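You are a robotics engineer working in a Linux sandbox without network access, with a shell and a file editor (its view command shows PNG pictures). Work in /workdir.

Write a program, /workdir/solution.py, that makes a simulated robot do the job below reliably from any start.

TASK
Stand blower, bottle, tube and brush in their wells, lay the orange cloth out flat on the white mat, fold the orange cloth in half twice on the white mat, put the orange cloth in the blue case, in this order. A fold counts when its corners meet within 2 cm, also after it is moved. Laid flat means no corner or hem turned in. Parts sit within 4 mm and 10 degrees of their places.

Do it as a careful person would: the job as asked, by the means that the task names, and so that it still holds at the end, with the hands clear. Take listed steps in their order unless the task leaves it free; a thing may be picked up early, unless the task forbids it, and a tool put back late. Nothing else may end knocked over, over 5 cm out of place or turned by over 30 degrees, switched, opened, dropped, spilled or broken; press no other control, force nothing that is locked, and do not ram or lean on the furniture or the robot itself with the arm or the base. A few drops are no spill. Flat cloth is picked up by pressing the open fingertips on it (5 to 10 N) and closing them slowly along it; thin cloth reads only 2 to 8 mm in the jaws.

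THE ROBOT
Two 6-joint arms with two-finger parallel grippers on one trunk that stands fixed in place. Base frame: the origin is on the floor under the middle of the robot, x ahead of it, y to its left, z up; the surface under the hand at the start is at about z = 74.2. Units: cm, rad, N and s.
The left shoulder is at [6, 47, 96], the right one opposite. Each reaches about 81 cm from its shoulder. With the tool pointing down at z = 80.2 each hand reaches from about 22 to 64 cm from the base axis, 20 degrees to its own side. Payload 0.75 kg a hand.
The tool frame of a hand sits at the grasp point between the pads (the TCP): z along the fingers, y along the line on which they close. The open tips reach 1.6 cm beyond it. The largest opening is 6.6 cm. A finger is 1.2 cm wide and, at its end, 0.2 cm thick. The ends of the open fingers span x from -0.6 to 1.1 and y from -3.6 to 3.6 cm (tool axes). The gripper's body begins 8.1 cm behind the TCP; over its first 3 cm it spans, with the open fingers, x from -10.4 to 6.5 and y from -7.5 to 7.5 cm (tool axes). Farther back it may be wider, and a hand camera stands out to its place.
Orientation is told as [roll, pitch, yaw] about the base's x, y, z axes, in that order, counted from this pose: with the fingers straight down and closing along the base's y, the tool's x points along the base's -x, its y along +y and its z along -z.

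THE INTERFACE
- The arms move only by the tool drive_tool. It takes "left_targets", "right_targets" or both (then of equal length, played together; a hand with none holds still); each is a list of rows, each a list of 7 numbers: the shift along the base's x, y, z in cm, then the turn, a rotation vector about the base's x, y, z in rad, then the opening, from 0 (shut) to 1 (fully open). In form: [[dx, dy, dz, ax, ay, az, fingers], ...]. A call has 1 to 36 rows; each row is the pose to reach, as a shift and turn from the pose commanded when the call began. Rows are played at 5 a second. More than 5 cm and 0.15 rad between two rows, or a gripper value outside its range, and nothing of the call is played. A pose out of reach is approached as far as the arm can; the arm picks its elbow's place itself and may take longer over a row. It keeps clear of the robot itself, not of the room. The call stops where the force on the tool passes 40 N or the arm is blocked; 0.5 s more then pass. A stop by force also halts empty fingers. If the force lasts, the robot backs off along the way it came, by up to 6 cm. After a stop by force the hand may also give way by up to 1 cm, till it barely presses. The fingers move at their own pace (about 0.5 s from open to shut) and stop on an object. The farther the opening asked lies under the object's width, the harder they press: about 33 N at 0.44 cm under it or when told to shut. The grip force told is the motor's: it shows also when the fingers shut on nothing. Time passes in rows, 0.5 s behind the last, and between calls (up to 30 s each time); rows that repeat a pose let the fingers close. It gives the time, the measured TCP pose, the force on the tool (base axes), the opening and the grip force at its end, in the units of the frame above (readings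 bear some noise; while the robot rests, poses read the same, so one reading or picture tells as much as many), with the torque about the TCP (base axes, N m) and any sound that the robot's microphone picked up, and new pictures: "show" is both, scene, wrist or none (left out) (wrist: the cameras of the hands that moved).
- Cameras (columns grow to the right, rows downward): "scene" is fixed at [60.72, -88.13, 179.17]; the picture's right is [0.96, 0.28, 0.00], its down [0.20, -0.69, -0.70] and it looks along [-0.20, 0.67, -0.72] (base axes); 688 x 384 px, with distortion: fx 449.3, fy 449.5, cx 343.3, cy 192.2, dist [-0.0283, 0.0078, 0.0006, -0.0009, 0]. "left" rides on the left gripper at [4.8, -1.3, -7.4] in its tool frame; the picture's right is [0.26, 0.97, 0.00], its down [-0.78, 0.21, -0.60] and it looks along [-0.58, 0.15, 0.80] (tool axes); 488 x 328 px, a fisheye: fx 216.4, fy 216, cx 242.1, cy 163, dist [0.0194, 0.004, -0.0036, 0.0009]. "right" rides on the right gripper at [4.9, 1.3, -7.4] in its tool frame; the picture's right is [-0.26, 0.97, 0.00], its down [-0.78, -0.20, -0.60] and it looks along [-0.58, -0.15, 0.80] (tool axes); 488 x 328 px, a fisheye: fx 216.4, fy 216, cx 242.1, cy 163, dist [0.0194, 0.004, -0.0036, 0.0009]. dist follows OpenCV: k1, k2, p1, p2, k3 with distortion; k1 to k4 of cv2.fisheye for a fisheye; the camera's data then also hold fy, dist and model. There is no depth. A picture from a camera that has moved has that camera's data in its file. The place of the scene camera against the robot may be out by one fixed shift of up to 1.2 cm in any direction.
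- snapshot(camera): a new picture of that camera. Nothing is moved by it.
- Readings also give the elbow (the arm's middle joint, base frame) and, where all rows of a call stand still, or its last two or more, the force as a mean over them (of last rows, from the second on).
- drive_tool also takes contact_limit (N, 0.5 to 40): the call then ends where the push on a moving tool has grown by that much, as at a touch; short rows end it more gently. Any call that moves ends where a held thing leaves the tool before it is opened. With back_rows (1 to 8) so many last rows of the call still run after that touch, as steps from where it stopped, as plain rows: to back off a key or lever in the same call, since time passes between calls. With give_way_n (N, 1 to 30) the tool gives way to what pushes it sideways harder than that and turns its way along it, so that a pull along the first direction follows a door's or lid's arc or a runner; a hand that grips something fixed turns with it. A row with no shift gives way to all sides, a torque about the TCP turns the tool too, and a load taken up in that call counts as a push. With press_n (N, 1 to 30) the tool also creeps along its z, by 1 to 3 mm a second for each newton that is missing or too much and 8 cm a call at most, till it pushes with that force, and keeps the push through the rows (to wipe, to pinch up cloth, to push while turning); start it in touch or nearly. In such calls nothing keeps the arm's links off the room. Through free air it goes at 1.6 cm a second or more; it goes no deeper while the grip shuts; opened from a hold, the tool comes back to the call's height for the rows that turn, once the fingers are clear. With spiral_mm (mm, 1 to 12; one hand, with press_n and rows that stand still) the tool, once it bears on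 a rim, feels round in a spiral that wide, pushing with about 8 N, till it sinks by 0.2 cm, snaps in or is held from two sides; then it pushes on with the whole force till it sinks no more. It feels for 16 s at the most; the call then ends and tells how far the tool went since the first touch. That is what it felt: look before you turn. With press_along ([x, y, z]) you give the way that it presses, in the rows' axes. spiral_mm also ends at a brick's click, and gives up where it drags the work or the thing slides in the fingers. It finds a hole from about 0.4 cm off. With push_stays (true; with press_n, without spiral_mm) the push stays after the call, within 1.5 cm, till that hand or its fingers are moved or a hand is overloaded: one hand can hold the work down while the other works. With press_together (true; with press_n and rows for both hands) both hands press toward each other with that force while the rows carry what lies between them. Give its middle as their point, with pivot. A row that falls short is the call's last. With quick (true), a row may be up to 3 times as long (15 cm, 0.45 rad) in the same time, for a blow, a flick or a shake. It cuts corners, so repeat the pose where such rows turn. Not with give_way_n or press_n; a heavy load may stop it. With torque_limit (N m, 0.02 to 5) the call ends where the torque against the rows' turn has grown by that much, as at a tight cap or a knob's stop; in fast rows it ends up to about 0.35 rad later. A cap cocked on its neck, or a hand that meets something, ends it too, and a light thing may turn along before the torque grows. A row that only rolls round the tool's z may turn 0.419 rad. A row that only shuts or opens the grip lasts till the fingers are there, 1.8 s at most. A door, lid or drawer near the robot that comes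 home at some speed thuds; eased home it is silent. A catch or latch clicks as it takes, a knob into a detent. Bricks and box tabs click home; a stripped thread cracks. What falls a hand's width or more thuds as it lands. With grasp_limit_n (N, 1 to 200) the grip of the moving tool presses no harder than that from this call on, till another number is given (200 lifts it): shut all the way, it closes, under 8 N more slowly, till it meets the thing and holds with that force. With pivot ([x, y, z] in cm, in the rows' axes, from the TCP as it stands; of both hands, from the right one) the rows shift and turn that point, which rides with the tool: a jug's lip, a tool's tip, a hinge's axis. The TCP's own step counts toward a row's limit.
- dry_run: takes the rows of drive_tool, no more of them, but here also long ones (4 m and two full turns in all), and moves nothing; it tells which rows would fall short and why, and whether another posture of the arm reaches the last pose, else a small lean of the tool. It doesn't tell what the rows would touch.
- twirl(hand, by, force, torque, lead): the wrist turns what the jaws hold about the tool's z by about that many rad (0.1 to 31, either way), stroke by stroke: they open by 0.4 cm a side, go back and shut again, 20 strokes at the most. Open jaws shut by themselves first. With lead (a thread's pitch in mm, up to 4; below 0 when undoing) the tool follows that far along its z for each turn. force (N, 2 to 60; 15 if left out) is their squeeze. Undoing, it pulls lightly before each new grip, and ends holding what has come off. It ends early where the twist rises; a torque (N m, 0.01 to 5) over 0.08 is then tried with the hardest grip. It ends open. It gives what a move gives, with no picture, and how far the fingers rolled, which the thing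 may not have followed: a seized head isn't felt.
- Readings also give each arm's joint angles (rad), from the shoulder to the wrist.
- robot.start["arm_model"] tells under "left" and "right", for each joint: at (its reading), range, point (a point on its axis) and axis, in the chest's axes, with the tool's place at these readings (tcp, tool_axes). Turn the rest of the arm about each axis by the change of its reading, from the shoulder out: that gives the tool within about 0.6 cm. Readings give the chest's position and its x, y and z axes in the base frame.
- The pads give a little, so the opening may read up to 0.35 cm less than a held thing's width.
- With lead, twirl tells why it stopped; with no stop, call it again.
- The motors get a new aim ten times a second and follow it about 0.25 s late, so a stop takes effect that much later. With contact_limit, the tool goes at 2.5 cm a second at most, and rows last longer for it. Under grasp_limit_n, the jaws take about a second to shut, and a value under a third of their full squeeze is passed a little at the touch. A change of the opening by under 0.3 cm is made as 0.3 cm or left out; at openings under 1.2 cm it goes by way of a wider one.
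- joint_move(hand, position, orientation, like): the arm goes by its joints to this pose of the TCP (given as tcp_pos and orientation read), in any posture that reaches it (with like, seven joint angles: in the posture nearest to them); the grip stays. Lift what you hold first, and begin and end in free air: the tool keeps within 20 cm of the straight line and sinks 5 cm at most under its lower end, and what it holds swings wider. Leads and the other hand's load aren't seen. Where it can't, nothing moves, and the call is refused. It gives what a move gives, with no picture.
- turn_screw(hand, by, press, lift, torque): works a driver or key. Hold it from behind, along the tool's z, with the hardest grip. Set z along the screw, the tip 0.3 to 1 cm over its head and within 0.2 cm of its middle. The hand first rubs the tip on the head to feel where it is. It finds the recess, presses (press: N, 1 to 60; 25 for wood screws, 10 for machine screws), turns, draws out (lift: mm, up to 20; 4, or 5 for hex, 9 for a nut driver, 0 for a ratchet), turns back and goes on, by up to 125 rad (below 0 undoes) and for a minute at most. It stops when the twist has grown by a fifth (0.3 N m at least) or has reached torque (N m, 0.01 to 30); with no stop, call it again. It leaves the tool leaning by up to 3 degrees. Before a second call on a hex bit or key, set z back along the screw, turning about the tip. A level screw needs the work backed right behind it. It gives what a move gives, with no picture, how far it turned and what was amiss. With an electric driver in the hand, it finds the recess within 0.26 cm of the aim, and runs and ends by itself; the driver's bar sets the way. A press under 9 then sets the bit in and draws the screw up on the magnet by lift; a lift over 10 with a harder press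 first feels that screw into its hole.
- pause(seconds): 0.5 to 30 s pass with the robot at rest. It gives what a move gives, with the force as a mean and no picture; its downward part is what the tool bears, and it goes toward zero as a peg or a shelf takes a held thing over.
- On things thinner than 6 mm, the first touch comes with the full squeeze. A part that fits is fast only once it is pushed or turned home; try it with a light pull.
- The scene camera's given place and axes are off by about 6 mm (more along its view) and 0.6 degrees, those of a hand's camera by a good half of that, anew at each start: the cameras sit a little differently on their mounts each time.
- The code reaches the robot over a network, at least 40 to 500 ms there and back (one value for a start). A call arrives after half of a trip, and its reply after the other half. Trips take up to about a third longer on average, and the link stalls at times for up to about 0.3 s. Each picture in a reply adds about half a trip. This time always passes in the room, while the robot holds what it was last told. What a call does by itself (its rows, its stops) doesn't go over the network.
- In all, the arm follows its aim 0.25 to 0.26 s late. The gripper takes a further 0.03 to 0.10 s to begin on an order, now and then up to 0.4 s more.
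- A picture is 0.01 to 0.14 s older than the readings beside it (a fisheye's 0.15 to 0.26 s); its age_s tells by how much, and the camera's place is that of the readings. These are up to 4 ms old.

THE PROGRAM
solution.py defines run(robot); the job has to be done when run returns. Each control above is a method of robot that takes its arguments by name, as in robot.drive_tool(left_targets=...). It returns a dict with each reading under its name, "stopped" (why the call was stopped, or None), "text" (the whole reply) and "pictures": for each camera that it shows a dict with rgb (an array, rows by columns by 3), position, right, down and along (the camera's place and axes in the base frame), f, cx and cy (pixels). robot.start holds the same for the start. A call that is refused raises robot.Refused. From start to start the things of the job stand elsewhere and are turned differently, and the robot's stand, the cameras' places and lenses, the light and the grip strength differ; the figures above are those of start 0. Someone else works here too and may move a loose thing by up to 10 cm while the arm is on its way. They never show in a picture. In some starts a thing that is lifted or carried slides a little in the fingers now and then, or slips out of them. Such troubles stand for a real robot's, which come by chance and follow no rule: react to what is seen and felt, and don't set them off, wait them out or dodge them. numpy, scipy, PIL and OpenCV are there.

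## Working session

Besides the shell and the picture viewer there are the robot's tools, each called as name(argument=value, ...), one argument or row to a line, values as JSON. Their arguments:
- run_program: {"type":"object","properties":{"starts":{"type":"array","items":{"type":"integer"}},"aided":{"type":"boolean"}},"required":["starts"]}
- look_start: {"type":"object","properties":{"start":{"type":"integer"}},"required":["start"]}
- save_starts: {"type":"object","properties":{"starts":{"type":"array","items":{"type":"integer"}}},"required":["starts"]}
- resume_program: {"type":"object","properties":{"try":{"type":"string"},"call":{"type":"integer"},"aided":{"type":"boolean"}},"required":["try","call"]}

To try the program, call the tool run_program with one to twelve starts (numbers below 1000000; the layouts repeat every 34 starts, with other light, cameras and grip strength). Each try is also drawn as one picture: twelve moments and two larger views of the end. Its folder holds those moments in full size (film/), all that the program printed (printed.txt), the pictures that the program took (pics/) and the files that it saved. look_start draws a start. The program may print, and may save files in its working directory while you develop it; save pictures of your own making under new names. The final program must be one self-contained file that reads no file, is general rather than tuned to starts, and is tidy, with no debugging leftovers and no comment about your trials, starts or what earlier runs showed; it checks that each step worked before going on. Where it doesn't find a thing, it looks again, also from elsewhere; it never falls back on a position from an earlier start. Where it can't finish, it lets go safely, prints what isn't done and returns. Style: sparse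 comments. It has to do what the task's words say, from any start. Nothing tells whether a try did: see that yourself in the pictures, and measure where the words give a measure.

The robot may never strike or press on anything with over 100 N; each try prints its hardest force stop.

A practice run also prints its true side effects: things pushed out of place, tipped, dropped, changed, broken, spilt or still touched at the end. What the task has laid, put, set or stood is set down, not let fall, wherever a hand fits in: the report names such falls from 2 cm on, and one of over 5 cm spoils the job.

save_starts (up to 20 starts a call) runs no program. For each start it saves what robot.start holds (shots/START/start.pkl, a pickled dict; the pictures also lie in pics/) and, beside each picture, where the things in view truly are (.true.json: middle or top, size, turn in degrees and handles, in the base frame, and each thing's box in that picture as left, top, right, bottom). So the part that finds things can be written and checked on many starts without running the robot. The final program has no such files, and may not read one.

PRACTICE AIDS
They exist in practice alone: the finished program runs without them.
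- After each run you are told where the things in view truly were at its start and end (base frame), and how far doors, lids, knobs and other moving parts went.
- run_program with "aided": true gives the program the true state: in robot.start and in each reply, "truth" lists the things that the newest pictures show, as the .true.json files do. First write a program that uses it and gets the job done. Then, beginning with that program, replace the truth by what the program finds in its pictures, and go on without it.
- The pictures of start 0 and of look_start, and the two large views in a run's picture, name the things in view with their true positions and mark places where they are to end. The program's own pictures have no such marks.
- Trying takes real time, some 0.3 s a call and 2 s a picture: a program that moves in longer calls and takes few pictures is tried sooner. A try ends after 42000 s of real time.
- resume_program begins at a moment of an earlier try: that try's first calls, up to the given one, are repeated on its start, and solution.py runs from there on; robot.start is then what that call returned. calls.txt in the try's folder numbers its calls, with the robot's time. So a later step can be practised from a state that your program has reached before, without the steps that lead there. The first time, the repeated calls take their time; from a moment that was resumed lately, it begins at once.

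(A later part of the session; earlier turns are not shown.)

```bash
cd /workdir && cat src/f_cloth.py
```

```text
# ---------------------------------------------------------------- handling cloth

FOREARM = 30.3
HAND_BALLS = np.array([(-8, 0, -11, 2.5), (-4, 0, -11, 2.5), (4.5, 0, -9, 2.5), (0, 5, -10.5, 2.5), (0, -5, -10.5, 2.5),
                       (0, 0, -12, 3.5), (0, 0, -18, 4), (0, 0, -4.5, 2.5), (0, 0, -1, 1.5)])
HAND_CROSS = np.array([*itertools.product((-11, 6.5), (-3, 3), (-8.1, -13)), *itertools.product((-3.5, 3.5), (-7.5, 7.5), (-8.1, -13)),
                       *itertools.product((-4.5, 4.5), (-4.5, 4.5), (-16, -20)), (7.5, 0, -6.5)])


def hand_balls(pose):
    return np.c_[pose[0] + HAND_BALLS[:, :3] @ pose[1].T, HAND_BALLS[:, 3]]


def balls_gap(a, b):
    return np.min(norm(a[:, None, :3] - b[:, :3]) - a[:, 3:] - b[:, 3])


def arms_gap(poses):
    """How near the two hands come to each other, or to the other's forearm."""
    balls = []
    for arm, (p, R) in poses.items():
        wrist = p + R @ TIP - HAND_LENGTH * R[:, 2]
        out = wrist - arm.shoulder
        elbow = wrist - out / 2 + np.sqrt(max(FOREARM**2 - out @ out / 4, 0)) * unit(np.cross(out, np.cross(UP, out)))
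        balls.append(np.r_[hand_balls((p, R)), np.linspace([*wrist, 4.5], [*elbow, 4.5], 9)])
    return balls_gap(*balls)


class Grip:
    """Where the open fingertips come down on the cloth, the bearing on which they close, and how they shift meanwhile."""

    def __init__(self, point, closing, width, drift=np.zeros(3), lean=np.zeros(3), slope=0.0):
        self.point, self.closing, self.width = at_height(point, MAT_Z), closing, width
        self.drift, self.lean, self.slope = drift, lean, slope
        self.pose = None


class ClothHands(ItemHands):
    """Looks at the cloth, pinches it and lets go of it."""

    def __init__(self, robot):
        super().__init__(robot)
        self.cloth_at = self.outline = None
        self.misses = 0
        self.wary = True

    def cloth_views(self, centre, height, dip):
        """Pictures from two sides, by both hands where both get there."""
        poses = {arm: self.viewpoint(arm, centre, height, -arm.side * np.pi / 2 - bearing(centre - arm.shoulder), 0.7, dip)
                 for arm in self.arms if abs(centre[1]) < 22}
        if poses and None not in poses.values() and arms_gap(poses) > 2:
            self.move({arm: [arm.raised(arm.pose, 86 - arm.pose[0][2]), pose] for arm, pose in poses.items()},
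                      dict.fromkeys(poses, 1.0), step=3.5, rest=2)
            return [self.look(arm) for arm in self.arms]
        arm = min(self.arms, key=lambda arm: norm(centre - arm.shoulder))
        return [view for swing in (0.6, -0.6) if (view := self.look_at(arm, centre, height - 5, swing + dip - 0.37))]

    def see_cloth(self, height=37.0):
        places = [self.cloth_at] + [self.mat.point(x, y) for x, y in ((-8, 35), (0, 0), (12, 35), (-5, -30))]
        for centre in [place for place in places if place is not None]:
            try:
                outline = Outline(self.cloth_views(centre, height, 0.37), centre)
                if norm((outline.centre - centre)[:2]) > 9:
                    outline = Outline(self.cloth_views(outline.centre, height, 0.37), outline.centre)
                if not outline.whole:
                    outline = Outline(outline.views + self.cloth_views(outline.centre, height, 0.62), outline.centre)
            except Lost:
                continue
            self.cloth_at, self.outline = outline.centre, outline
            note(self, outline)  #D
            return outline
        raise Trouble("the cloth is nowhere to be seen")

    def can_take(self, arm, grip):
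        pose = grip.pose = (arm.level_hand if grip.width else arm.hand)(grip.point, grip.closing, grip.lean)
        return (bool(pose) and self.room(pose, HAND_CROSS) > 1 and arm.reaches(pose, arm.raised(pose, 5))
                and max(hand_gap(pose, grip.width, self.obstacles()), balls_gap(hand_balls(pose), self.obstacles()) - 1.5 - grip.width / 2) > 0.5)

    def bear_down(self, rows, press=4, **options):
        """Plays rows of (shift, opening) while the fingertips press on the table."""
        targets = {arm.name + "_targets": [[*map(float, shift), 0.0, 0.0, 0.0, float(grip)] for shift, grip in steps]
                   for arm, steps in rows.items()}
        for arm, steps in rows.items():
            arm.grip = steps[-1][1]
        return self.call("drive_tool", **targets, press_n=press, press_along=[0, 0, -1], **options)["stopped"]

    def land(self, arms, press=4):
        for _ in range(5):
            before = {arm: arm.tip[2] for arm in arms}
            self.bear_down({arm: [(np.zeros(3), arm.grip)] * 4 for arm in arms}, press)
            if all(before[arm] - arm.tip[2] < 0.04 or arm.force[2] > press + 1.5 for arm in arms):
                break

    def hover(self, grips, helper=()):
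        """Brings the hands over their grips, and a helping hand over its pose, and sees whether the cloth is still there."""
        if not all(grip.pose or self.can_take(arm, grip) for arm, grip in grips.items()):
            raise OutOfReach("the cloth is out of reach")
        goals = {arm: arm.raised(pose, 10) for arm, pose in [(arm, grip.pose) for arm, grip in grips.items()] + [*dict(helper).items()]}
        if len(goals) == 1:
            self.take_turn(*goals)
        ways = [arm.sweep(arm.pose, goal, np.linspace(0.1, 0.9, 9)) for arm, goal in goals.items()]
        if len(goals) == 2 and min(arms_gap(dict(zip(goals, poses))) for poses in zip(*ways)) < 1.5:
            self.park(*goals)
            self.move({arm: [(arm.shoulder + (aside := rot(0.4 * arm.side * UP)) @ (p - arm.shoulder) + 5 * UP, aside @ R)]
                       for arm, (p, R) in goals.items()}, step=3)
        self.move({arm: [goal] for arm, goal in goals.items()}, dict.fromkeys(goals, 1.0), step=3)
        self.wary = not (self.wary and any(self.outline.moved_in(self.look(arm)) for arm in grips))
        if not self.wary:
            raise Lost("the cloth is not where it was")

    def touch_down(self, grips, press, within=1.0):
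        """Presses the fingertips, both bearing alike, on the cloth."""
        tips = {arm: grip.point + abs(grip.slope) * grip.width / 2 * UP for arm, grip in grips.items()}
        axes = {arm: rot(grip.slope * heading(grip.closing - np.pi / 2)) @ grip.pose[1] for arm, grip in grips.items()}

        def above(height):
            return {arm: [(tips[arm] + height * UP - axes[arm] @ TIP, axes[arm])] for arm in grips}

        for _ in range(3):
            self.move(above(2.5), {arm: grip.width / FULL_OPEN for arm, grip in grips.items()}, step=2)
            self.move(above(0.5), step=1.2)
            self.land(grips, press)
            miss = {arm: at_height(arm.tip - grip.point, 0.0) for arm, grip in grips.items()}
            log("  down", *[np.r_[miss[a][:2], slope(a), a.tip[2], a.force[2]] for a in grips])  #D
            tilt = {arm: (arm.slope - grip.slope) * (grip.width > 0) for arm, grip in grips.items()}
            if all(abs(tilt[arm]) < 0.014 + 0.15 * abs(grip.slope) and norm(miss[arm]) < within for arm, grip in grips.items()):
                return
            for arm in grips:
                tips[arm] = tips[arm] - 0.8 * miss[arm]
                axes[arm] = rot(0.8 * tilt[arm] * np.cross(UP, axes[arm][:, 1])) @ axes[arm]

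    def pinch(self, grips, press=4, squeeze=15, thickness=0.07, within=0.4):
        self.touch_down(grips, press, within)
        shares = np.r_[np.linspace(0, 1, 7)[1:], 1, 1]
        for _ in range(4):
            gaps = {arm: arm.opening * (arm.opening > 1.2) for arm in grips}
            stopped = self.bear_down({arm: [(s * gaps[arm] / grip.width * grip.drift, (1 - s) * gaps[arm] / FULL_OPEN) for s in shares]
                                      for arm, grip in grips.items()}, press, grasp_limit_n=squeeze)
            log("  closing", stopped, [(a.opening, self.reading[a.name + "_grasp_force"]) for a in grips])  #D
            if not stopped:
                break
        self.call("pause", seconds=1.0)
        rel(self, "  pinched")  #D
        if any(arm.opening < thickness for arm in grips):
            self.misses += 1
            self.unpinch(grips)
            raise Lost("the cloth did not come between the fingers")

    def unpinch(self, grips):
        """Opens the fingers on the table, so that they draw the pinched place smooth again."""
        self.land(grips, 3)
        shares = np.r_[np.linspace(0, 1, 7)[1:], 1]
        rows = {}
        for arm, grip in grips.items():
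            back = -rot(UP * (arm.closing - grip.closing)) @ grip.drift
            rows[arm] = [(s * back, s * grip.width / FULL_OPEN) for s in shares]
        self.bear_down(rows, 3, grasp_limit_n=200)
        self.lift_off(grips)

    def lift_off(self, arms):
        self.move({arm: [(arm.pose[0] + 1.5 * UP, arm.pose[1]), arm.raised(arm.pose, 6)] for arm in arms}, step=1.5)

    def fingertip(self, arm, track):
        """A grip with which the shut fingers can follow this track on the table without turning, or None."""
        farthest = max(track, key=lambda point: norm(point - arm.shoulder))
        along = arm.radial_hand(farthest)[1][:, 2]
        for roll in (0, np.pi / 2, -np.pi / 2):
            grips = [Grip(point, bearing(farthest - arm.shoulder) + np.pi / 2 + roll, 0.0, lean=unit(at_height(along, 0.0)) * np.arccos(-along[2]))
                     for point in (track[0], farthest, track[-1])]
            if all(self.can_take(arm, grip) for grip in grips):
                return grips[0]
        return None

    def shove(self, options, press=4):
        """Follows the first of these tracks that are within reach with pressed fingertips, which move all layers alike."""
        for tracks in options:
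            grips = {arm: self.fingertip(arm, track) for arm, track in tracks.items()}
            if all(grips.values()) and (len(grips) == 1 or arms_gap({arm: grip.pose for arm, grip in grips.items()}) > 1.5):
                self.hover(grips)
                self.touch_down(grips, press)
                tell(self, "on")  #D
                self.bear_down({arm: [(point - track[0], 0.0) for point in [*track[1:], track[-1]]] for arm, track in tracks.items()}, press)
                tell(self, "shoved"); log("  ends", *[(arm.tip - track[-1])[:2] for arm, track in tracks.items()])  #D
                self.cloth_at = self.cloth_at + np.mean([track[-1] - track[0] for track in tracks.values()], 0)
                return self.lift_off(grips)
        raise OutOfReach("the cloth is out of reach")

    def release(self, sweeps, leans=None):
        """Opens a little and smooths the pinched place down along each hand's sweep."""
        self.fingers(dict.fromkeys(sweeps, 0.3), grasp_limit_n=200)
        self.trace({arm: [(arm.tip + sweep + rise * UP, arm.closing) for rise in (0, 7)] for arm, sweep in sweeps.items()},
                   step=1.0, leans=leans)

    def draw(self, routes, **options):
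        """Moves hands that hold cloth."""
        stopped = self.trace(routes, **options)
        if stopped or any(arm.opening < 0.04 for arm in routes):
            log("  draw", stopped, [a.opening for a in routes])  #D
            raise Lost("the cloth has slipped")

    def drop_safely(self):
        """Lays down on the mat whatever cloth is still in a hand."""
        holding = [arm for arm in self.arms if arm.grip == 0 and arm.opening > 0.04]
        empty = [arm for arm in self.arms if arm not in holding]
        if empty:
            self.park(*empty)
            self.fingers(dict.fromkeys(empty, 1.0), grasp_limit_n=200)
        if holding:
            middle = np.mean([arm.tip for arm in holding], 0)
            high = max(middle[2], MAT_Z + 14)
            for x, y in ((-8, 2), (-2, 8), (0, 14)):
                place = self.mat.point(x, y * sum(arm.side for arm in holding), 1.5)
                stations = at_height(middle, high), at_height(place, high), place
                with contextlib.suppress(OutOfReach):
                    self.trace({arm: [(arm.tip + station - middle, arm.closing) for station in stations] for arm in holding})
                    break
            else:
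                self.move({arm: [(at_height(arm.pose[0], high), arm.pose[1])]
                           + [arm.radial_hand(self.mat.point(-5, 12 * arm.side, z)) for z in (14, 1.5)] for arm in holding})
            self.fingers(dict.fromkeys(holding, 0.6), grasp_limit_n=200)
            self.lift_off(holding)
            self.cloth_at = self.mat.point(-4, 0)


# ---------------------------------------------------------------- spreading the cloth

# a swing that throws the hanging cloth out behind the hands: how far they are short of their goal, and how high
SWING = (19, 31.5), (31, 31.5), (20, 25), (15, 15), (11, 11), (6, 7)
RAISING = (8, 0), (20, 0.3), (28, 0.65), (33, 1)


class Hang:
    """Where both hands are while the cloth hangs between them, to be laid down away from the robot (way 1) or towards it (-1)."""

    def __init__(self, mat, grips, turns, way):
        self.mat, self.grips, self.turns, self.way = mat, grips, turns, way
        left, right = (grip.point + grip.drift for grip in grips.values())
        self.first, self.half = (left + right) / 2, norm(left - right) / 2 - 0.5
        self.skew, self.aside = wrap(bearing(left - right) - np.pi / 2 - mat.yaw), 0.0

    def at(self, x, z, share=1.0):
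        """Each hand's point and closing, this share of the way from the grips to a hem held at x across the mat."""
        centre = at_height(self.first + share * (self.mat.point(x, self.aside) - self.first), MAT_Z + z)
        across = heading(self.mat.yaw + np.pi / 2 + (1 - share) * self.skew)
        places = {}
        for arm, grip in self.grips.items():
            inset = 1.3 + (grip.width - 0.6) * np.cos(grip.closing + self.turns[arm] - self.mat.yaw) ** 2
            places[arm] = (centre + arm.side * self.half * across - share * self.way * inset * self.mat.R[:, 0],
                           grip.closing + share * self.turns[arm])
        return places

    def poses(self, *place):
        return {arm: arm.hand(*hold) for arm, hold in self.at(*place).items()}

    def keep_off(self, balls, end):
        """Shifts the lay to the left till the right hand stays clear of these balls."""
        arm = [*self.grips][1]
        for self.aside in np.arange(0, 8, 0.5):
            holds = [(self.at(end - back * self.way, z)[arm], out) for back, z, out in ((11, 9, 0), (6, 6, 0), (0, 0, 3))]
            if all(hand_gap(arm.hand(point - out * self.mat.R[:, 1], closing), 4.0, balls) > 0 for (point, closing), out in holds):
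                return

    def gap(self):
        return min(arms_gap({arm: grip.pose for arm, grip in self.grips.items()}), arms_gap(self.poses(-16, 0)) - 4 * (self.half > 10.5),
                   *[arms_gap(self.poses(0, z, share)) for z, share in RAISING])


class Spreader(ClothHands):
    """Hangs the cloth by its likeliest corners and lays it down, again and again, till it lies flat."""

    def __init__(self, robot):
        super().__init__(robot)
        self.stale = 0  # how often a nearly flat cloth has been laid again without being turned
        self.strokes = np.zeros(5)

    def corner_grips(self, arm, outline, vertex, toward):
        """Ways to pinch a vertex. Cloth rises in a fold when the fingers close along a hem; on the bias it only shrinks."""
        width = 3.6 + 0.7 * (self.misses % 3)
        grips = []
        for way in sorted(vertex.ways, key=lambda way: -way @ toward, reverse=self.misses % 2 == 1):
            inward = np.cross(UP, way) * np.sign(cross(vertex.outward, way))
            point = vertex.point + (width / 2 + 0.7 + 1.3 / np.tan(np.clip(vertex.angle, 0.7, 1.8))) * way + 1.3 * inward
            grips += [Grip(point, bearing(way) + flip, width, width / 2 * way) for flip in (0, np.pi)]
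        for skew in np.arange(1, 13) * np.pi / 6 + np.pi / 3:
            grips.append(Grip(vertex.point - 3.4 * vertex.outward, bearing(vertex.outward) + skew, 5.2))
        for rank, grip in enumerate(grips):
            grip.rank = min(rank // 2, 3)
            if outline.depth(grip.point)[0] > 0.6 and self.case.gap(grip.point) > 4 and self.can_take(arm, grip):
                yield grip

    @staticmethod
    def twist(arm, point, closing):
        return wrap(closing - np.pi / 2 - bearing(point - arm.shoulder))

    def turns_freely(self, arm, grip, stations):
        """Whether the wrist can follow to these (point, turn)."""
        start = self.twist(arm, grip.point, grip.closing) + bearing(grip.point - arm.shoulder)
        return all(abs(start + turn - bearing(point - arm.shoulder)) < 2.65 for point, turn in [(grip.point, 0)] + stations)

    def drape(self, outline, vertex):
        """The left hand hangs the cloth by one corner and draws it out across the mat; gives whether it could."""
        arm = self.left
        end = next((p for y in np.arange(-11, 10) if norm(((p := self.mat.point(-6, y)) - arm.shoulder)[:2]) < 66), self.mat.point(-6, 10))
        start = self.mat.point(-6, min(self.mat.local(end)[1] + 55, 47))
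        turn = wrap(self.mat.yaw - np.pi / 2 - bearing(vertex.outward))
        for grip, turn in itertools.product(self.corner_grips(arm, outline, vertex, -vertex.outward), (turn, turn - 2 * np.pi * np.sign(turn))):
            early = turn - np.clip(turn, -1, 1)
            if self.turns_freely(arm, grip, [(start, early), (end, turn)]):
                break
        else:
            return False
        log("drape", outline.vertices.index(vertex), grip.rank, self.mat.local(grip.point), grip.closing, turn)  #D
        self.hover({arm: grip})
        self.pinch({arm: grip})
        early, late, way = grip.closing + early, grip.closing + turn, unit(end - start)
        self.draw({arm: [(grip.point + 12 * UP, grip.closing), (start + 42 * UP, early)]}, step=2.5)
        self.cloth_at = end - 17 * way
        self.draw({arm: [(start + 4 * way + 36 * UP, early), (start + 22 * way + 25 * UP, late),
                         (end - 7 * way + 4 * UP, late), (end + 0.6 * UP, late)]})
        self.unpinch({arm: grip})
        return True

    def lay_plan(self, outline, a, b):
        """How the left hand takes vertex a and the right hand b, or None."""
        line = b.point - a.point
        turn = wrap(self.mat.yaw - np.pi / 2 - bearing(line))
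        if abs(turn) > 1.9:
            return None
        way = -np.sign(cross(line, outline.centre - a.point))
        options, turns = [], {}
        for arm, vertex in zip(self.arms, (a, b)):
            turns[arm] = turn + np.clip(wrap(self.mat.yaw + np.arctan2(arm.side, way) - bearing(vertex.outward) - turn), -1.2, 1.2)
            stations = [(self.mat.point(x, 11 * arm.side), turns[arm]) for x in (-20, 15)]
            options.append([grip for grip in self.corner_grips(arm, outline, vertex, arm.side * line) if self.turns_freely(arm, grip, stations)][:4])
        hangs = [Hang(self.mat, dict(zip(self.arms, grips)), turns, way) for grips in itertools.product(*options)]
        return min([hang for hang in hangs if hang.gap() > 1.5], default=None,
                   key=lambda hang: sum(grip.rank for grip in hang.grips.values()) - 0.1 * min(hang.gap(), 8))

    def lay(self, hang, taut):
        """Swings the cloth out and lays it down. The hands come down inwards, which keeps the held corners from turning
        under, and then open on the mat while they draw the hem straight."""
        def along(*places, **options):
            self.draw({arm: [hang.at(*place)[arm] for place in places] for arm in self.arms}, **options)

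        grips, way, across = hang.grips, hang.way, self.mat.R[:, 1]
        self.hover(grips)
        self.pinch(grips)
        self.cloth_at = self.mat.centre
        along(*[(0, z, share) for z, share in RAISING])
        while hang.half < 17 and not taut:
            hang.half += 0.6
            along((0, 33), step=0.5)
            reached, pull = (self.left.tip - self.right.tip) @ across / 2, (self.right.force - self.left.force) @ across / 2
            log("   pull", hang.half, reached, pull)  #D
            if pull > 9 or (pull > 3 and reached < hang.half - 0.25):
                hang.half = reached - 0.5
                break
        near, far = max(STAND_X + 4.5 - self.mat.centre[0], -28), min(66.5 - self.mat.centre[0], FAR_WALL - 9)
        end = min(self.mat.local(self.flat_place())[0] + 15 * way, far - 1)
        hang.keep_off(self.obstacles(), end)
        along((end - 7 * way, 31.5), rest=4)
        swing = [hang.poses(np.clip(end - back * way, near, far), z) for back, z in SWING]
        self.follow({arm: [poses[arm] for poses in swing] for arm in grips}, rest=0, quick=True)
        along((end - 2 * way, 4), (end, 2.8))
        hang.half -= np.clip((arms_gap(hang.poses(end, 0)) - 1) / 2, 0, 2)
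        along((end, 0.6), step=0.8)
        self.land(grips, 2)
        self.bear_down({arm: [(5 * share * arm.side * across, min(1, 1.5 * share) * grip.width / FULL_OPEN)
                              for share in np.r_[np.linspace(0.1, 1, 10), 1]] for arm, grip in grips.items()}, 2, grasp_limit_n=200)
        self.lift_off(grips)

    def haul(self, outline):
        """Lifts the cloth by any place that a hand can take and brings it to the mat."""
        inside = outline.grid.xy[::14, ::14][outline.mask[::14, ::14]]
        places = sorted(at_height(inside, MAT_Z), key=lambda place: norm(place - outline.centre))
        for place, arm, swing in itertools.product(places, self.arms, (0, 0.7, -0.7, 1.4, -1.4)):
            grip = Grip(place, bearing(place - arm.shoulder) + np.pi / 2 + swing, 5.0)
            if outline.depth(place)[0] > 2 and self.can_take(arm, grip) and hand_gap(grip.pose, grip.width, self.case.spheres()) > 0.5:
                log("haul", arm.name, place)  #D
                self.hover({arm: grip})
                self.pinch({arm: grip}, press=7)
                self.draw({arm: [(place + 32 * UP, grip.closing)]})
                return self.drop_safely()
        raise Trouble("the cloth is out of reach")

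    def flat_place(self):
        return self.mat.point(np.clip(45 - self.mat.centre[0], -2.5, 2.5), 0)

    def square_up(self, outline):
        """On its own side, each hand draws the corner that leads the way to where the flat cloth belongs."""
        starts = outline.centre + 0.8 * (outline.quad() - outline.centre)
        goals = self.flat_place() + 0.41 * SIDE * np.array([(-1, -1, 0), (1, -1, 0), (1, 1, 0), (-1, 1, 0)]) @ self.mat.R.T
        self.strokes[4] += 1
        leading = {arm: far if (goals - starts)[[near, far], 0].sum() > 0 else near for arm, near, far in ((self.left, 3, 2), (self.right, 0, 1))}
        self.shove({arm: np.linspace(starts[i], goals[i], 12) + inset * unit(outline.centre - starts[i]) for arm, i in leading.items()}
                   for inset in (0, 2, 4))

    def short_hem(self, outline):
        """The side that most needs smoothing, or None."""
        dents = outline.dents()[0]
        need = SIDE - outline.sides() + np.maximum(dents, np.roll(dents, -1)) / 2 - self.strokes[:4]
        return np.argmax(need + [0, 0.5, 0, 0.5] * (need > 1.1)) if need.max() > 1.1 else None

    def smooth(self, outline):
        """Both hands stroke a hem that lies short out to its corners."""
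        side, corners = self.short_hem(outline), outline.quad()
        side = V.pop("side", side)  #D
        self.strokes[side] += 1
        ends = corners[list(((0, 1), (2, 1), (2, 3), (3, 0))[side])]
        middle, inward = ends.mean(0), np.cross(UP, unit(corners[side - 3] - corners[side]))
        options = []
        for arm, way in zip(self.arms, unit(ends - middle)):
            tracks = (middle + np.linspace((SIDE / 2 - 5.4) * way + inward, (SIDE / 2 - 0.4) * way, 9) + inset * inward - short * way
                      for short, inset in sorted(itertools.product((0, 3.5, 7), (1, 2.5, 4, 6, 8)), key=sum))
            options.append(list(itertools.islice((track for track in tracks if self.fingertip(arm, track)), 3)))
        log("  stroke", side, [o and ((o[0][0] - middle) @ inward, norm(o[0][0] - middle)) for o in options])  #D
        try:
            self.shove((dict(zip(self.arms, pair)) for pair in itertools.product(*options)), V.get("press", 4))
        except OutOfReach:
            self.strokes[side] = 9

    def pair_score(self, outline, a, b):
        """How much is to be gained by holding two vertices, and whether they are seen to be the ends of a straight hem."""
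        line = b.point - a.point
        apart = norm(line)
        in_line = min(max(way @ line for way in a.ways), -min(way @ line for way in b.ways)) > 0.96 * apart
        hem = in_line and abs(apart - SIDE) < 2
        depths = cross(unit(line), outline.grid.xy[outline.mask] - a.point[:2])
        beyond = np.mean(depths > 0)
        score = (a.score + 0.15) * (b.score + 0.15) * np.exp(-abs(apart - SIDE) / 15 - min(beyond, 1 - beyond) / 0.25)
        if hem:
            # the swing opens what is turned in at the far end, but not along the sides
            filled = np.sum(np.abs(depths) < 24) * outline.grid.step**2 / (24 * SIDE)
            score *= 3 + 6 * min(filled, 1) ** 10
        if apart > SIDE + 2 and outline.area > 380:
            score *= 0.25
        if abs(line @ self.mat.R[:, 1]) > 0.7 * apart:
            score *= 0.3**self.stale
        return score * (1 if beyond > 0.5 else 2), hem

    def spread_once(self, outline):
        self.strokes = np.zeros(5)
        couples = [(a, b) for a, b in itertools.permutations(outline.vertices, 2) if norm(a.point - b.point) > 15 and outline.area > 260]
        for (score, hem), a, b in sorted([(self.pair_score(outline, a, b), a, b) for a, b in couples], key=lambda option: -option[0][0]):
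            hang = self.lay_plan(outline, a, b)
            if hang:
                log("lay", outline.vertices.index(a), outline.vertices.index(b), score, hem, [g.rank for g in hang.grips.values()], hang.skew, hang.way, self.stale)  #D
                if self.stale == 3:
                    hang.way = -hang.way
                self.lay(hang, hem)
                self.stale = (self.stale + 1) % 4 if outline.area > 650 and abs(hang.skew) < 0.8 else 0
                return
        vertices = outline.vertices if self.case.gap(outline.centre) > 0 else []
        for vertex in sorted(vertices, key=lambda v: -(v.score + 0.2) * norm(v.point - outline.centre) ** 2):
            if self.drape(outline, vertex):
                return
        self.haul(outline)
```

```bash
cd /workdir && cat src/e_outline.py src/g_fold.py
```

```text
# ---------------------------------------------------------------- seeing cloth

SIDE = 29.8
# after no, one and two folds: least and most area, shortest and longest sides, deepest dent
SHAPES = ((805, 920, (27.5, 31.5), 1.1),
          (390, 470, ([13.2, 13.2, 28, 28], [15.9, 15.9, 31, 31]), 1.3),
          (180, 245, (12.8, 16.1), 1.5))


def is_orange(rgb):
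    red, green, blue = np.moveaxis(rgb, -1, 0)
    clipped = red > 238
    return np.maximum(red - green, clipped * (green - blue)) > 0.085 * (rgb.sum(-1) + 20)


class Vertex:
    """A place where the outline turns sharply; it may be a corner of the cloth or only the end of a fold."""

    def __init__(self, outline, index):
        self.index = index
        self.point = outline.at(index)
        self.ways, self.runs, lines, bends = [], [], [], []
        for sense in (1, -1):
            points = outline.at(index + sense * np.arange(3, 14))
            way = np.linalg.svd(points - points.mean(0))[2][0]
            way *= np.sign(way @ (points[-1] - points[0]))
            self.ways.append(way)
            lines.append(points.mean(0))
            bends.append(np.abs(cross(way, points - points.mean(0))).max())
            self.runs.append(outline.straight_run(index, sense))
        self.angle = np.arccos(np.clip(self.ways[0] @ self.ways[1], -1, 1))
        self.outward = -unit(self.ways[0] + self.ways[1])
        tip = lines[0] + self.ways[0] * cross(lines[1] - lines[0], self.ways[1]) / (cross(*self.ways) + 1e-6)
        self.blunt, self.bend = norm(tip - self.point), max(bends)
        self.score = np.exp(-((self.angle - np.pi / 2) / 0.3) ** 2 - (self.blunt / 0.8) ** 2 - (self.bend / 0.25) ** 2)


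class Outline:
    """The outline of the cloth on the table, counterclockwise, as some pictures agree on it."""

    STEP = 0.25

    def __init__(self, views, centre):
        self.views = views
        self.grid = Grid(centre, 42, 0.14)
        cloth, bare = np.any([self.cover(view) for view in views], 0)
        mask = cv2.morphologyEx((cloth & ~bare).astype(np.uint8), cv2.MORPH_CLOSE, np.ones((3, 3)))
        contours = cv2.findContours(mask, cv2.RETR_EXTERNAL, cv2.CHAIN_APPROX_NONE)[0]
        self.area = max(map(cv2.contourArea, contours), default=0) * self.grid.step**2
        if self.area < 50:
            raise Lost("the cloth is not in sight")
        contour = max(contours, key=cv2.contourArea)
        self.mask = cv2.drawContours(np.zeros_like(mask), [contour], -1, 1, -1) > 0
        self.centre = at_height(self.grid.xy[self.mask].mean(0), MAT_Z)
        self.whole = np.sum(ndimage.binary_dilation(self.mask, iterations=2) & ~cloth & ~bare) < 25
        points = ndimage.gaussian_filter1d(self.grid.origin + self.grid.step * contour[:, 0, ::-1], 1.2, axis=0, mode="wrap")
        if cross(points, np.roll(points, -1, 0)).sum() < 0:
            points = points[::-1]
        length = np.r_[0, np.cumsum(norm(np.diff(points, axis=0)))]
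        self.points = at_height(np.c_[[np.interp(np.arange(0, length[-1], self.STEP), length, c) for c in points.T]].T, MAT_Z)
        ahead, behind = (unit(np.roll(self.points, shift, 0) - self.points) for shift in (-7, 7))
        sharpness = np.where(cross(ahead, behind) > 0, (ahead * behind).sum(1), -1)
        peaks = (sharpness > -0.8) & (sharpness == ndimage.maximum_filter1d(sharpness, 13, mode="wrap"))
        self.vertices = [Vertex(self, index) for index in np.flatnonzero(peaks)]

    def cover(self, view):
        """Where the picture shows cloth, and where it shows that there is none."""
        rgb = self.grid.draw(view, view.colours(), MAT_Z + 0.1)
        orange = is_orange(rgb)
        return orange, ~orange & ((rgb.max(-1) > 85) | (greenness(rgb) > 0.06))

    def moved_in(self, view):
        return np.sum(ndimage.binary_erosion(self.mask, iterations=9) & self.cover(view)[1]) * self.grid.step**2 > 14

    def at(self, index):
        return self.points[index % len(self.points)]

    def straight_run(self, index, sense):
        """For how many steps from this point on the outline stays about straight."""
        points = self.at(index + sense * np.arange(int(SIDE / self.STEP) + 4))
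        for count in range(8, len(points), 2):
            chord = points[count] - points[0]
            if np.abs(cross(unit(chord), points[:count] - points[0])).max() > 0.3 + 0.03 * norm(chord):
                break
        return count - 2

    def depth(self, points):
        """How far points lie inside the outline."""
        contour = self.points[:, :2].astype(np.float32)
        return np.array([cv2.pointPolygonTest(contour, (float(x), float(y)), True) for x, y, _ in np.atleast_2d(points)])

    def quad(self, yaw=0.0):
        """Where straight lines fitted to the four sides meet, counterclockwise from the near right."""
        corners = at_height(cv2.boxPoints(cv2.minAreaRect(self.points[:, :2].astype(np.float32))), MAT_Z)
        middle = corners.mean(0)
        corners = np.array(sorted(corners, key=lambda corner: wrap(bearing(corner - middle) - yaw)))
        for _ in range(2):
            lines = []
            for a, b in zip(corners, np.roll(corners, -1, 0)):
                share, inside = (self.points - a) @ (b - a) / norm(b - a) ** 2, cross(unit(b - a), self.points - a)
                near = self.points[(np.abs(share - 0.5) < 0.42) & (inside < 4)]
                if len(near) < 8:
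                    return corners
                fit = cv2.fitLine(near[:, :2].astype(np.float32), cv2.DIST_L1, 0, 0.01, 0.01).ravel()
                lines.append((at_height(fit[2:], MAT_Z), at_height(fit[:2], 0.0)))
            corners = np.array([p + u * cross(q - p, v) / (cross(u, v) + 1e-6) for (p, u), (q, v) in zip(lines[-1:] + lines, lines)])
        return corners

    def corners(self):
        """As quad, but told by the outline close to each corner."""
        quad, corners = self.quad(), []
        for corner, *neighbours in zip(quad, np.roll(quad, 1, 0), np.roll(quad, -1, 0)):
            near = self.points[norm(self.points - corner) < 3.5] - corner
            corners.append(corner + sum(np.percentile(near @ way, 80) * way for way in unit(corner - np.array(neighbours))))
        return np.array(corners)

    def sides(self):
        """The lengths of the right, far, left and near side."""
        return norm(np.roll(self.quad(), -1, 0) - self.quad())

    def yaw(self):
        near_right, far_right, far_left, near_left = self.quad()
        return bearing(far_right + far_left - near_right - near_left)

    def long_bearing(self):
        """The bearing of the long sides, between ahead to the right and back to the left."""
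        return (self.yaw() + np.pi / 2 * (np.argmax(self.sides()) % 2) + np.pi / 4) % np.pi - np.pi / 4

    def dents(self):
        """How far the outline falls short of its four corners, and of its sides at the most."""
        corners = self.quad()
        along = np.vstack([np.linspace(a, b, 21)[2:-2] for a, b in zip(corners, np.roll(corners, -1, 0))])
        return -self.depth(corners), -self.depth(along).min()

    def is_folded(self, times):
        """Whether this is the outline of the whole cloth, a half or a quarter of it, with nothing turned in or standing out."""
        least, most, (short, long), dent = SHAPES[times]
        sides, (corners, along) = np.sort(self.sides()), self.dents()
        return (self.whole and least < self.area < most and corners.max() < dent and along < dent + 0.3
                and np.all(sides > short) and np.all(sides < long))


# ---------------------------------------------------------------- folding the cloth and putting it away

class Folded:
    """Places on a folded cloth, told from its near right corner: to the left, ahead and up."""

    def __init__(self, outline):
        self.near_right, self.far_right, self.far_left, self.near_left = outline.corners()
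        self.across = unit(self.near_left - self.near_right)
        self.way = np.cross(self.across, UP)
        self.yaw = bearing(self.way)

    def point(self, left, ahead, z=0.0):
        return self.near_right + left * self.across + ahead * self.way + z * UP


class Folder(Spreader):
    def __init__(self, robot):
        super().__init__(robot)
        self.creased = False

    def first_fold(self, outline):
        """The cloth is hung from its middle line and laid down, which lines the halves up by itself."""
        near_right, far_right, far_left, near_left = outline.quad()
        middles = (near_left + far_left) / 2, (near_right + far_right) / 2
        across, way = unit(middles[0] - middles[1]), self.mat.R[:, 0]
        grips = {arm: Grip(middle - 2 * arm.side * across, bearing(across) - arm.side * np.pi / 2, 4.0) for arm, middle in zip(self.arms, middles)}
        self.hover(grips)
        self.pinch(grips)
        self.cloth_at = self.mat.point(self.hem_line() + 7.3, 3.3)
        first, end = (self.left.tip + self.right.tip) / 2, self.cloth_at + 6 * way
        offsets = {arm: 0.98 * at_height(arm.tip - first, 0.0) for arm in grips}
        turn = wrap(bearing(way) + np.pi / 2 - bearing(across))

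        def along(*places, **options):
            self.draw({arm: [(at_height(point, MAT_Z + z) + rot(UP * share * turn) @ offsets[arm], grip.closing + share * turn)
                             for point, z, share in places] for arm, grip in grips.items()}, step=1.5, **options)

        along((first, 17, 0), (end - 20 * way, 17, 1), rest=4)
        along(*[(end - back * way, z, 1) for back, z in ((18.4, 14), (14, 11), (4, 4), (0, 1.1))])
        self.release(dict.fromkeys(grips, 4 * way))
        self.creased, self.misses = False, 0

    def crease(self, outline):
        """Both hands stroke the first fold flat, from its middle to its ends."""
        near_right, far_right, far_left, _ = outline.quad()
        middle, across = (far_right + far_left) / 2 + 0.8 * unit(near_right - far_right), unit(far_left - far_right)
        grips = {arm: Grip(middle + 3 * arm.side * across, bearing(across) - arm.side * np.pi / 2, 0.0, lean=-0.6 * arm.side * across)
                 for arm in self.arms}
        self.hover(grips)
        self.touch_down(grips, 6)
        self.bear_down({arm: [(run * arm.side * across, 0.0) for run in np.linspace(0.8, 11, 14)] for arm in grips}, 6)
        tell(self, "HALF")  #D
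        self.lift_off(grips)
        self.creased = True

    def hem_line(self):
        """Where on the mat the hems are to lie: within the left hand's reach, and with room for the right one beside the wells."""
        return np.clip(32 - self.mat.centre[0], -18, -10.5)

    def off_place(self, outline):
        """The shift that brings a half or a quarter to where both hands can work on it, clear of the wells."""
        if outline.is_folded(2):
            return np.clip(outline.centre, (44, -1, MAT_Z), (47.5, 3, MAT_Z)) - outline.centre
        return (min(self.mat.centre[0] + 9, 48.5), max(self.mat.centre[1] - 7, 2), MAT_Z) - outline.centre

    def turn(self, outline):
        """Turns the half till its fold lies along the right side."""
        axis = heading(outline.long_bearing())
        turn, aside = -1.025 * bearing(axis) * UP, np.sign(bearing(axis)) * np.cross(axis, UP)
        shift = (max(self.mat.centre[0] - 10, 41), max(self.mat.centre[1] - 4, 3), MAT_Z) - outline.centre
        self.shove({arm: [outline.centre + share * (shift + (0, y, 0)) + arm.side * rot(share * turn) @ ((radius + share) * axis + lead * aside)
                          for share in np.linspace(0, 1, 20)] for arm in self.arms}
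                   for y, (radius, lead) in itertools.product((0, 2, -2, 4), ((11, 5), (9.5, 3.5))))

    def slide(self, outline):
        """Draws the cloth into place by its leading part."""
        shift = self.off_place(outline)
        ahead = outline.centre + np.outer(np.linspace(8, 0, 9), unit(shift))
        self.shove({arm: np.linspace(point, point + shift, min(int(norm(shift) / 0.6) + 3, 30))}
                   for point in ahead[outline.depth(ahead) > 2] for arm in self.arms)

    def corner_near(self, arm, point, outward, within):
        """The cloth's outermost corner about this point, as a hand at work sees it."""
        view, grid = self.look(arm), Grid(point, within, 0.08)
        cloth = grid.xy[ndimage.binary_opening(is_orange(grid.draw(view, view.colours(), MAT_Z + 0.2)), iterations=2)]
        if not len(cloth):
            raise Lost("the cloth's corner is not in sight")
        reach = cloth @ outward[:2]
        return at_height(cloth[reach > reach.max() - 0.3].mean(0), MAT_Z) + 0.2 * outward

    def shut_from_above(self, arm, pose_for, opening):
        """Shuts the hand while the lower finger keeps its place; pose_for gives a pose for its height and the opening."""
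        poses = [pose_for(0.8 - 0.5 * share, share * opening) for share in np.linspace(1, 0, 7)[1:]]
        self.follow({arm: poses}, {arm: 0.0}, rest=3, grasp_limit_n=200)

    def take_end(self, half):
        """The right hand lifts the closed corner of the near end. There the left one gets a finger under both layers
        and runs it along to the loose corners."""
        def under(along, depth, z=0.3, opening=5.5, askew=0.0):
            return left.on_lower_finger(half.point(along, depth, z), half.yaw - 0.35 - 0.25 * askew, 0.8 + 0.05 * askew, opening, 0.7 * askew)

        left, right = self.arms
        grip = Grip(half.point(1.4, 0.8), half.yaw + np.pi, 3.6, 1.8 * half.way, 0.6 * half.across, -0.06)
        self.hover({right: grip}, {left: under(16, 0, 4)})
        self.pinch({right: grip}, press=5, squeeze=200, within=0.45)
        tell(self, "pinched")  #D
        high, low = (right.hand(at_height(right.tip, MAT_Z) + shift, grip.closing, grip.lean)
                     for shift in (4.4 * UP + 0.8 * half.across + 0.3 * half.way, 2.2 * UP))
        self.move({right: [high], left: [under(3.5, -2, 5, askew=1)]}, {left: 5.5 / FULL_OPEN}, step=1.5)
        near(self, "before", left)  #D
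        self.go(left, under(2.5, -0.5, 1.0, askew=1), under(2.0, 2.8, askew=1), step=0.8)
        near(self, "in", left)  #D
        self.go(left, under(6.0, 2.3, askew=0.7), step=0.8)
        self.move({right: [low], left: [under(norm(half.near_left - half.near_right) - 5.5, 1.9)]}, step=0.6, rest=2)
        tell(self, "mid")  #D
        along = (self.corner_near(left, half.near_left, unit(half.across - half.way), 4) - half.near_right) @ half.across - 1.7
        self.go(left, under(along, 1.9), step=0.6)
        self.shut_from_above(left, lambda z, opening: under(along, 1.9, z, opening), 5.5)
        tell(self, "shut"); near(self, "shut", left); log("  along", along)  #D

    def drag_for(self, half, grip):
        """How far to draw the half back and aside, so that the right hand gets to the far end and keeps clear of the wells."""
        def merit(drag):
            poses = [self.right.hand(half.far_right + drag + (x, 2.5, 1.5), grip.closing, grip.lean) for x in (-5, 0)]
            gap = min(hand_gap(pose, grip.width, self.obstacles()) for pose in poses)
            return min(gap, 3) - 8 * max(np.arccos(-poses[1][1][2, 2]) - 0.75, 0) - 0.1 * norm(drag - (-7.7, 1.7, 0))

        return max((np.array([-back, aside, 0]) for back in np.arange(3, half.near_right[0] - 22.5) for aside in range(7)), key=merit)

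    def second_fold(self, outline):
        """The near end is drawn back till both hands reach the far one, and is laid on that."""
        def carry(places, **options):
            self.draw({arm: [(middle + arm.side * span / 2 * line, grip.closing) for middle, line in places] for arm, grip in grips.items()},
                      leans={arm: grip.lean for arm, grip in grips.items()}, **options)

        half, (way, across, _) = Folded(outline), self.mat.R.T
        self.take_end(half)
        span, first = (self.left.tip - self.right.tip) @ half.across, at_height((self.left.tip + self.right.tip) / 2, MAT_Z)
        grips = {arm: Grip(arm.tip, self.mat.yaw + (1 - arm.side) * np.pi / 2, 3.5, lean=-0.5 * arm.side * across) for arm in self.arms}
        drag = self.drag_for(half, grips[self.right])
        self.move({arm: [arm.hand(middle + arm.side * span / 2 * across + 3 * UP, grips[arm].closing, lean) for middle in (first, first + drag)]
                   for arm, lean in zip(self.arms, (-0.25 * across - 0.15 * way, 0.6 * across))}, step=1.5)
        tell(self, "back"); held_log(self); near(self, "back", self.left); near(self, "back", self.right)  #D
        carry([(first + drag + run * way + z * UP, across) for run, z in ((5, 7.5), (9, 8.5), (13, 8))], step=1.2)
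        tell(self, "top_")  #D
        far_left, far_right = (self.corner_near(arm, corner + drag - 1.2 * way, unit(way + arm.side * across), 5)
                               for arm, corner in zip(self.arms, (half.far_left, half.far_right)))
        log("  seen", self.mat.local(far_left), self.mat.local(far_right))  #D
        across = unit(far_left - far_right)
        way = np.cross(across, UP)
        last, line = far_left - (1.8 + span / 2) * across - 3.5 * way, across - 0.4 / span * way
        self.cloth_at = last - 3.5 * way
        carry([(last - 0.4 * way + 3.3 * UP, line), (last + 1.7 * UP, line)], step=1.0)
        tell(self, "down_")  #D
        self.shed(grips, {arm: last + arm.side * span / 2 * line + 1.7 * UP for arm in grips}, way, 3)
        tell(self, "FOLDED")  #D
        self.misses = 0

    def shed(self, grips, points, way, sweep):
        """The front finger opens and lets the held hem fall forward, then the rear one slides out over it."""
        def paths(stages):
            return {arm: [arm.on_rear_finger(points[arm] + run * way + 0.65 * min(run, 1) * UP, grip.closing, grip.lean, share * grip.width, way)
                          for run, share in stages] for arm, grip in grips.items()}

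        shares = np.linspace(0.2, 1, 5)
        self.follow(paths([(0, share) for share in shares]), {arm: grip.width / FULL_OPEN for arm, grip in grips.items()}, grasp_limit_n=200)
        self.follow(paths([(share * sweep, 1) for share in shares]))
        self.lift_off(grips)

    def in_case(self, outline):
        return np.abs(self.case.local(outline.points)[:, :2]).max() < Case.HALF

    def take_spine(self, quarter):
        """The left hand holds the cloth down while the right one works a finger in under the second fold."""
        def under(along, depth, z, opening=4.0):
            return right.on_lower_finger(quarter.point(along, depth, z), max(quarter.yaw, 0) + 0.2, 0.85, opening)

        left, right = self.arms
        pin = {left: Grip(quarter.point(8, 10), quarter.yaw + np.pi / 4, 0.0, lean=-0.5 * quarter.across)}
        track = np.array([(1, -0.4), (11, 1.2), (7.3, 2.2)])
        self.hover(pin, {right: under(*track[0], 4)})
        self.touch_down(pin, 5)
        self.go(right, under(*track[0], 2.5), grip=4.0 / FULL_OPEN)
        self.go(right, under(*track[0], 0.5), step=1)
        self.land([right], 2)
        near(self, "down", right)  #D
        for start, end in zip(track, track[1:]):
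            z = right.tip[2] + 2.0 * right.slope - MAT_Z
            places = np.linspace(start, end, int(norm(end - start) / 0.6) + 2)[1:]
            self.follow({right: [under(*place, z) for place in places]}, press_n=2, press_along=[0, 0, -1])
            tell(self, "slid"); near(self, "slid", right)  #D
        self.shut_from_above(right, lambda z, opening: under(*track[-1], z, opening), 4.0)
        tell(self, "spine"); near(self, "shut", right)  #D
        whole = right.opening > 0.33
        if not whole:
            self.go(right, under(*track[-1], 0.4, 3.0), grip=3.0 / FULL_OPEN, step=0.4)
            self.go(right, under(track[-1, 0], -2, 0.6, 3.0), under(track[-1, 0], -3, 6, 3.0), step=0.8)
        self.lift_off(pin)
        self.park(left)
        if not whole:
            self.misses += 1
            raise Lost("a layer has stayed on the mat")

    def stow(self, outline):
        """The cloth is drawn round by its fold, like a trailer, and in over the case's wall."""
        def tow(places, step):
            poses = [arm.on_lower_finger(self.case.point(x, y, Case.FLOOR + z), self.case.yaw + yaw, pitch, 0.0) for x, y, z, yaw, pitch in places]
            if self.go(arm, *poses, step=step) or arm.opening < 0.04:
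                raise Lost("the cloth has slipped")

        arm = self.right
        self.take_spine(Folded(outline))
        rough = Case.guess(self.scene(), self.mat)
        log("  case off", rough and rough.place - self.case.place)  #D
        if rough and norm(rough.centre - self.case.centre) > 2:
            self.place_case(rough)
        x, y = self.case.local(arm.tip)[:2]
        tow([(x - 4, y - 1, 2, 0.5, 0.6), (0.9 * x - 5.5, y - 5, 3, 1.0, 0.3), (0.5 * x - 5, y - 11, 4, 1.5, 0.2), (-1, 15, 7.5, 1.52, 0.2)], 1.2)
        tell(self, "turned"); wide(self, "turned", arm)  #D
        self.cloth_at = self.case.point(0, 0, Case.FLOOR)
        tow([(0.8, y, z, 1.52, 0) for y, z in ((7, 7.5), (3.5, 5.5), (-1.5, 3), (-3.5, 1))], 1.1)
        tell(self, "in")  #D
        last = self.case.point(0.8, -3.5, Case.FLOOR + 1)
        self.shed({arm: Grip(last, arm.closing, 3.0)}, {arm: last}, -self.case.R[:, 1], 2)
        tell(self, "STOWED")  #D
```

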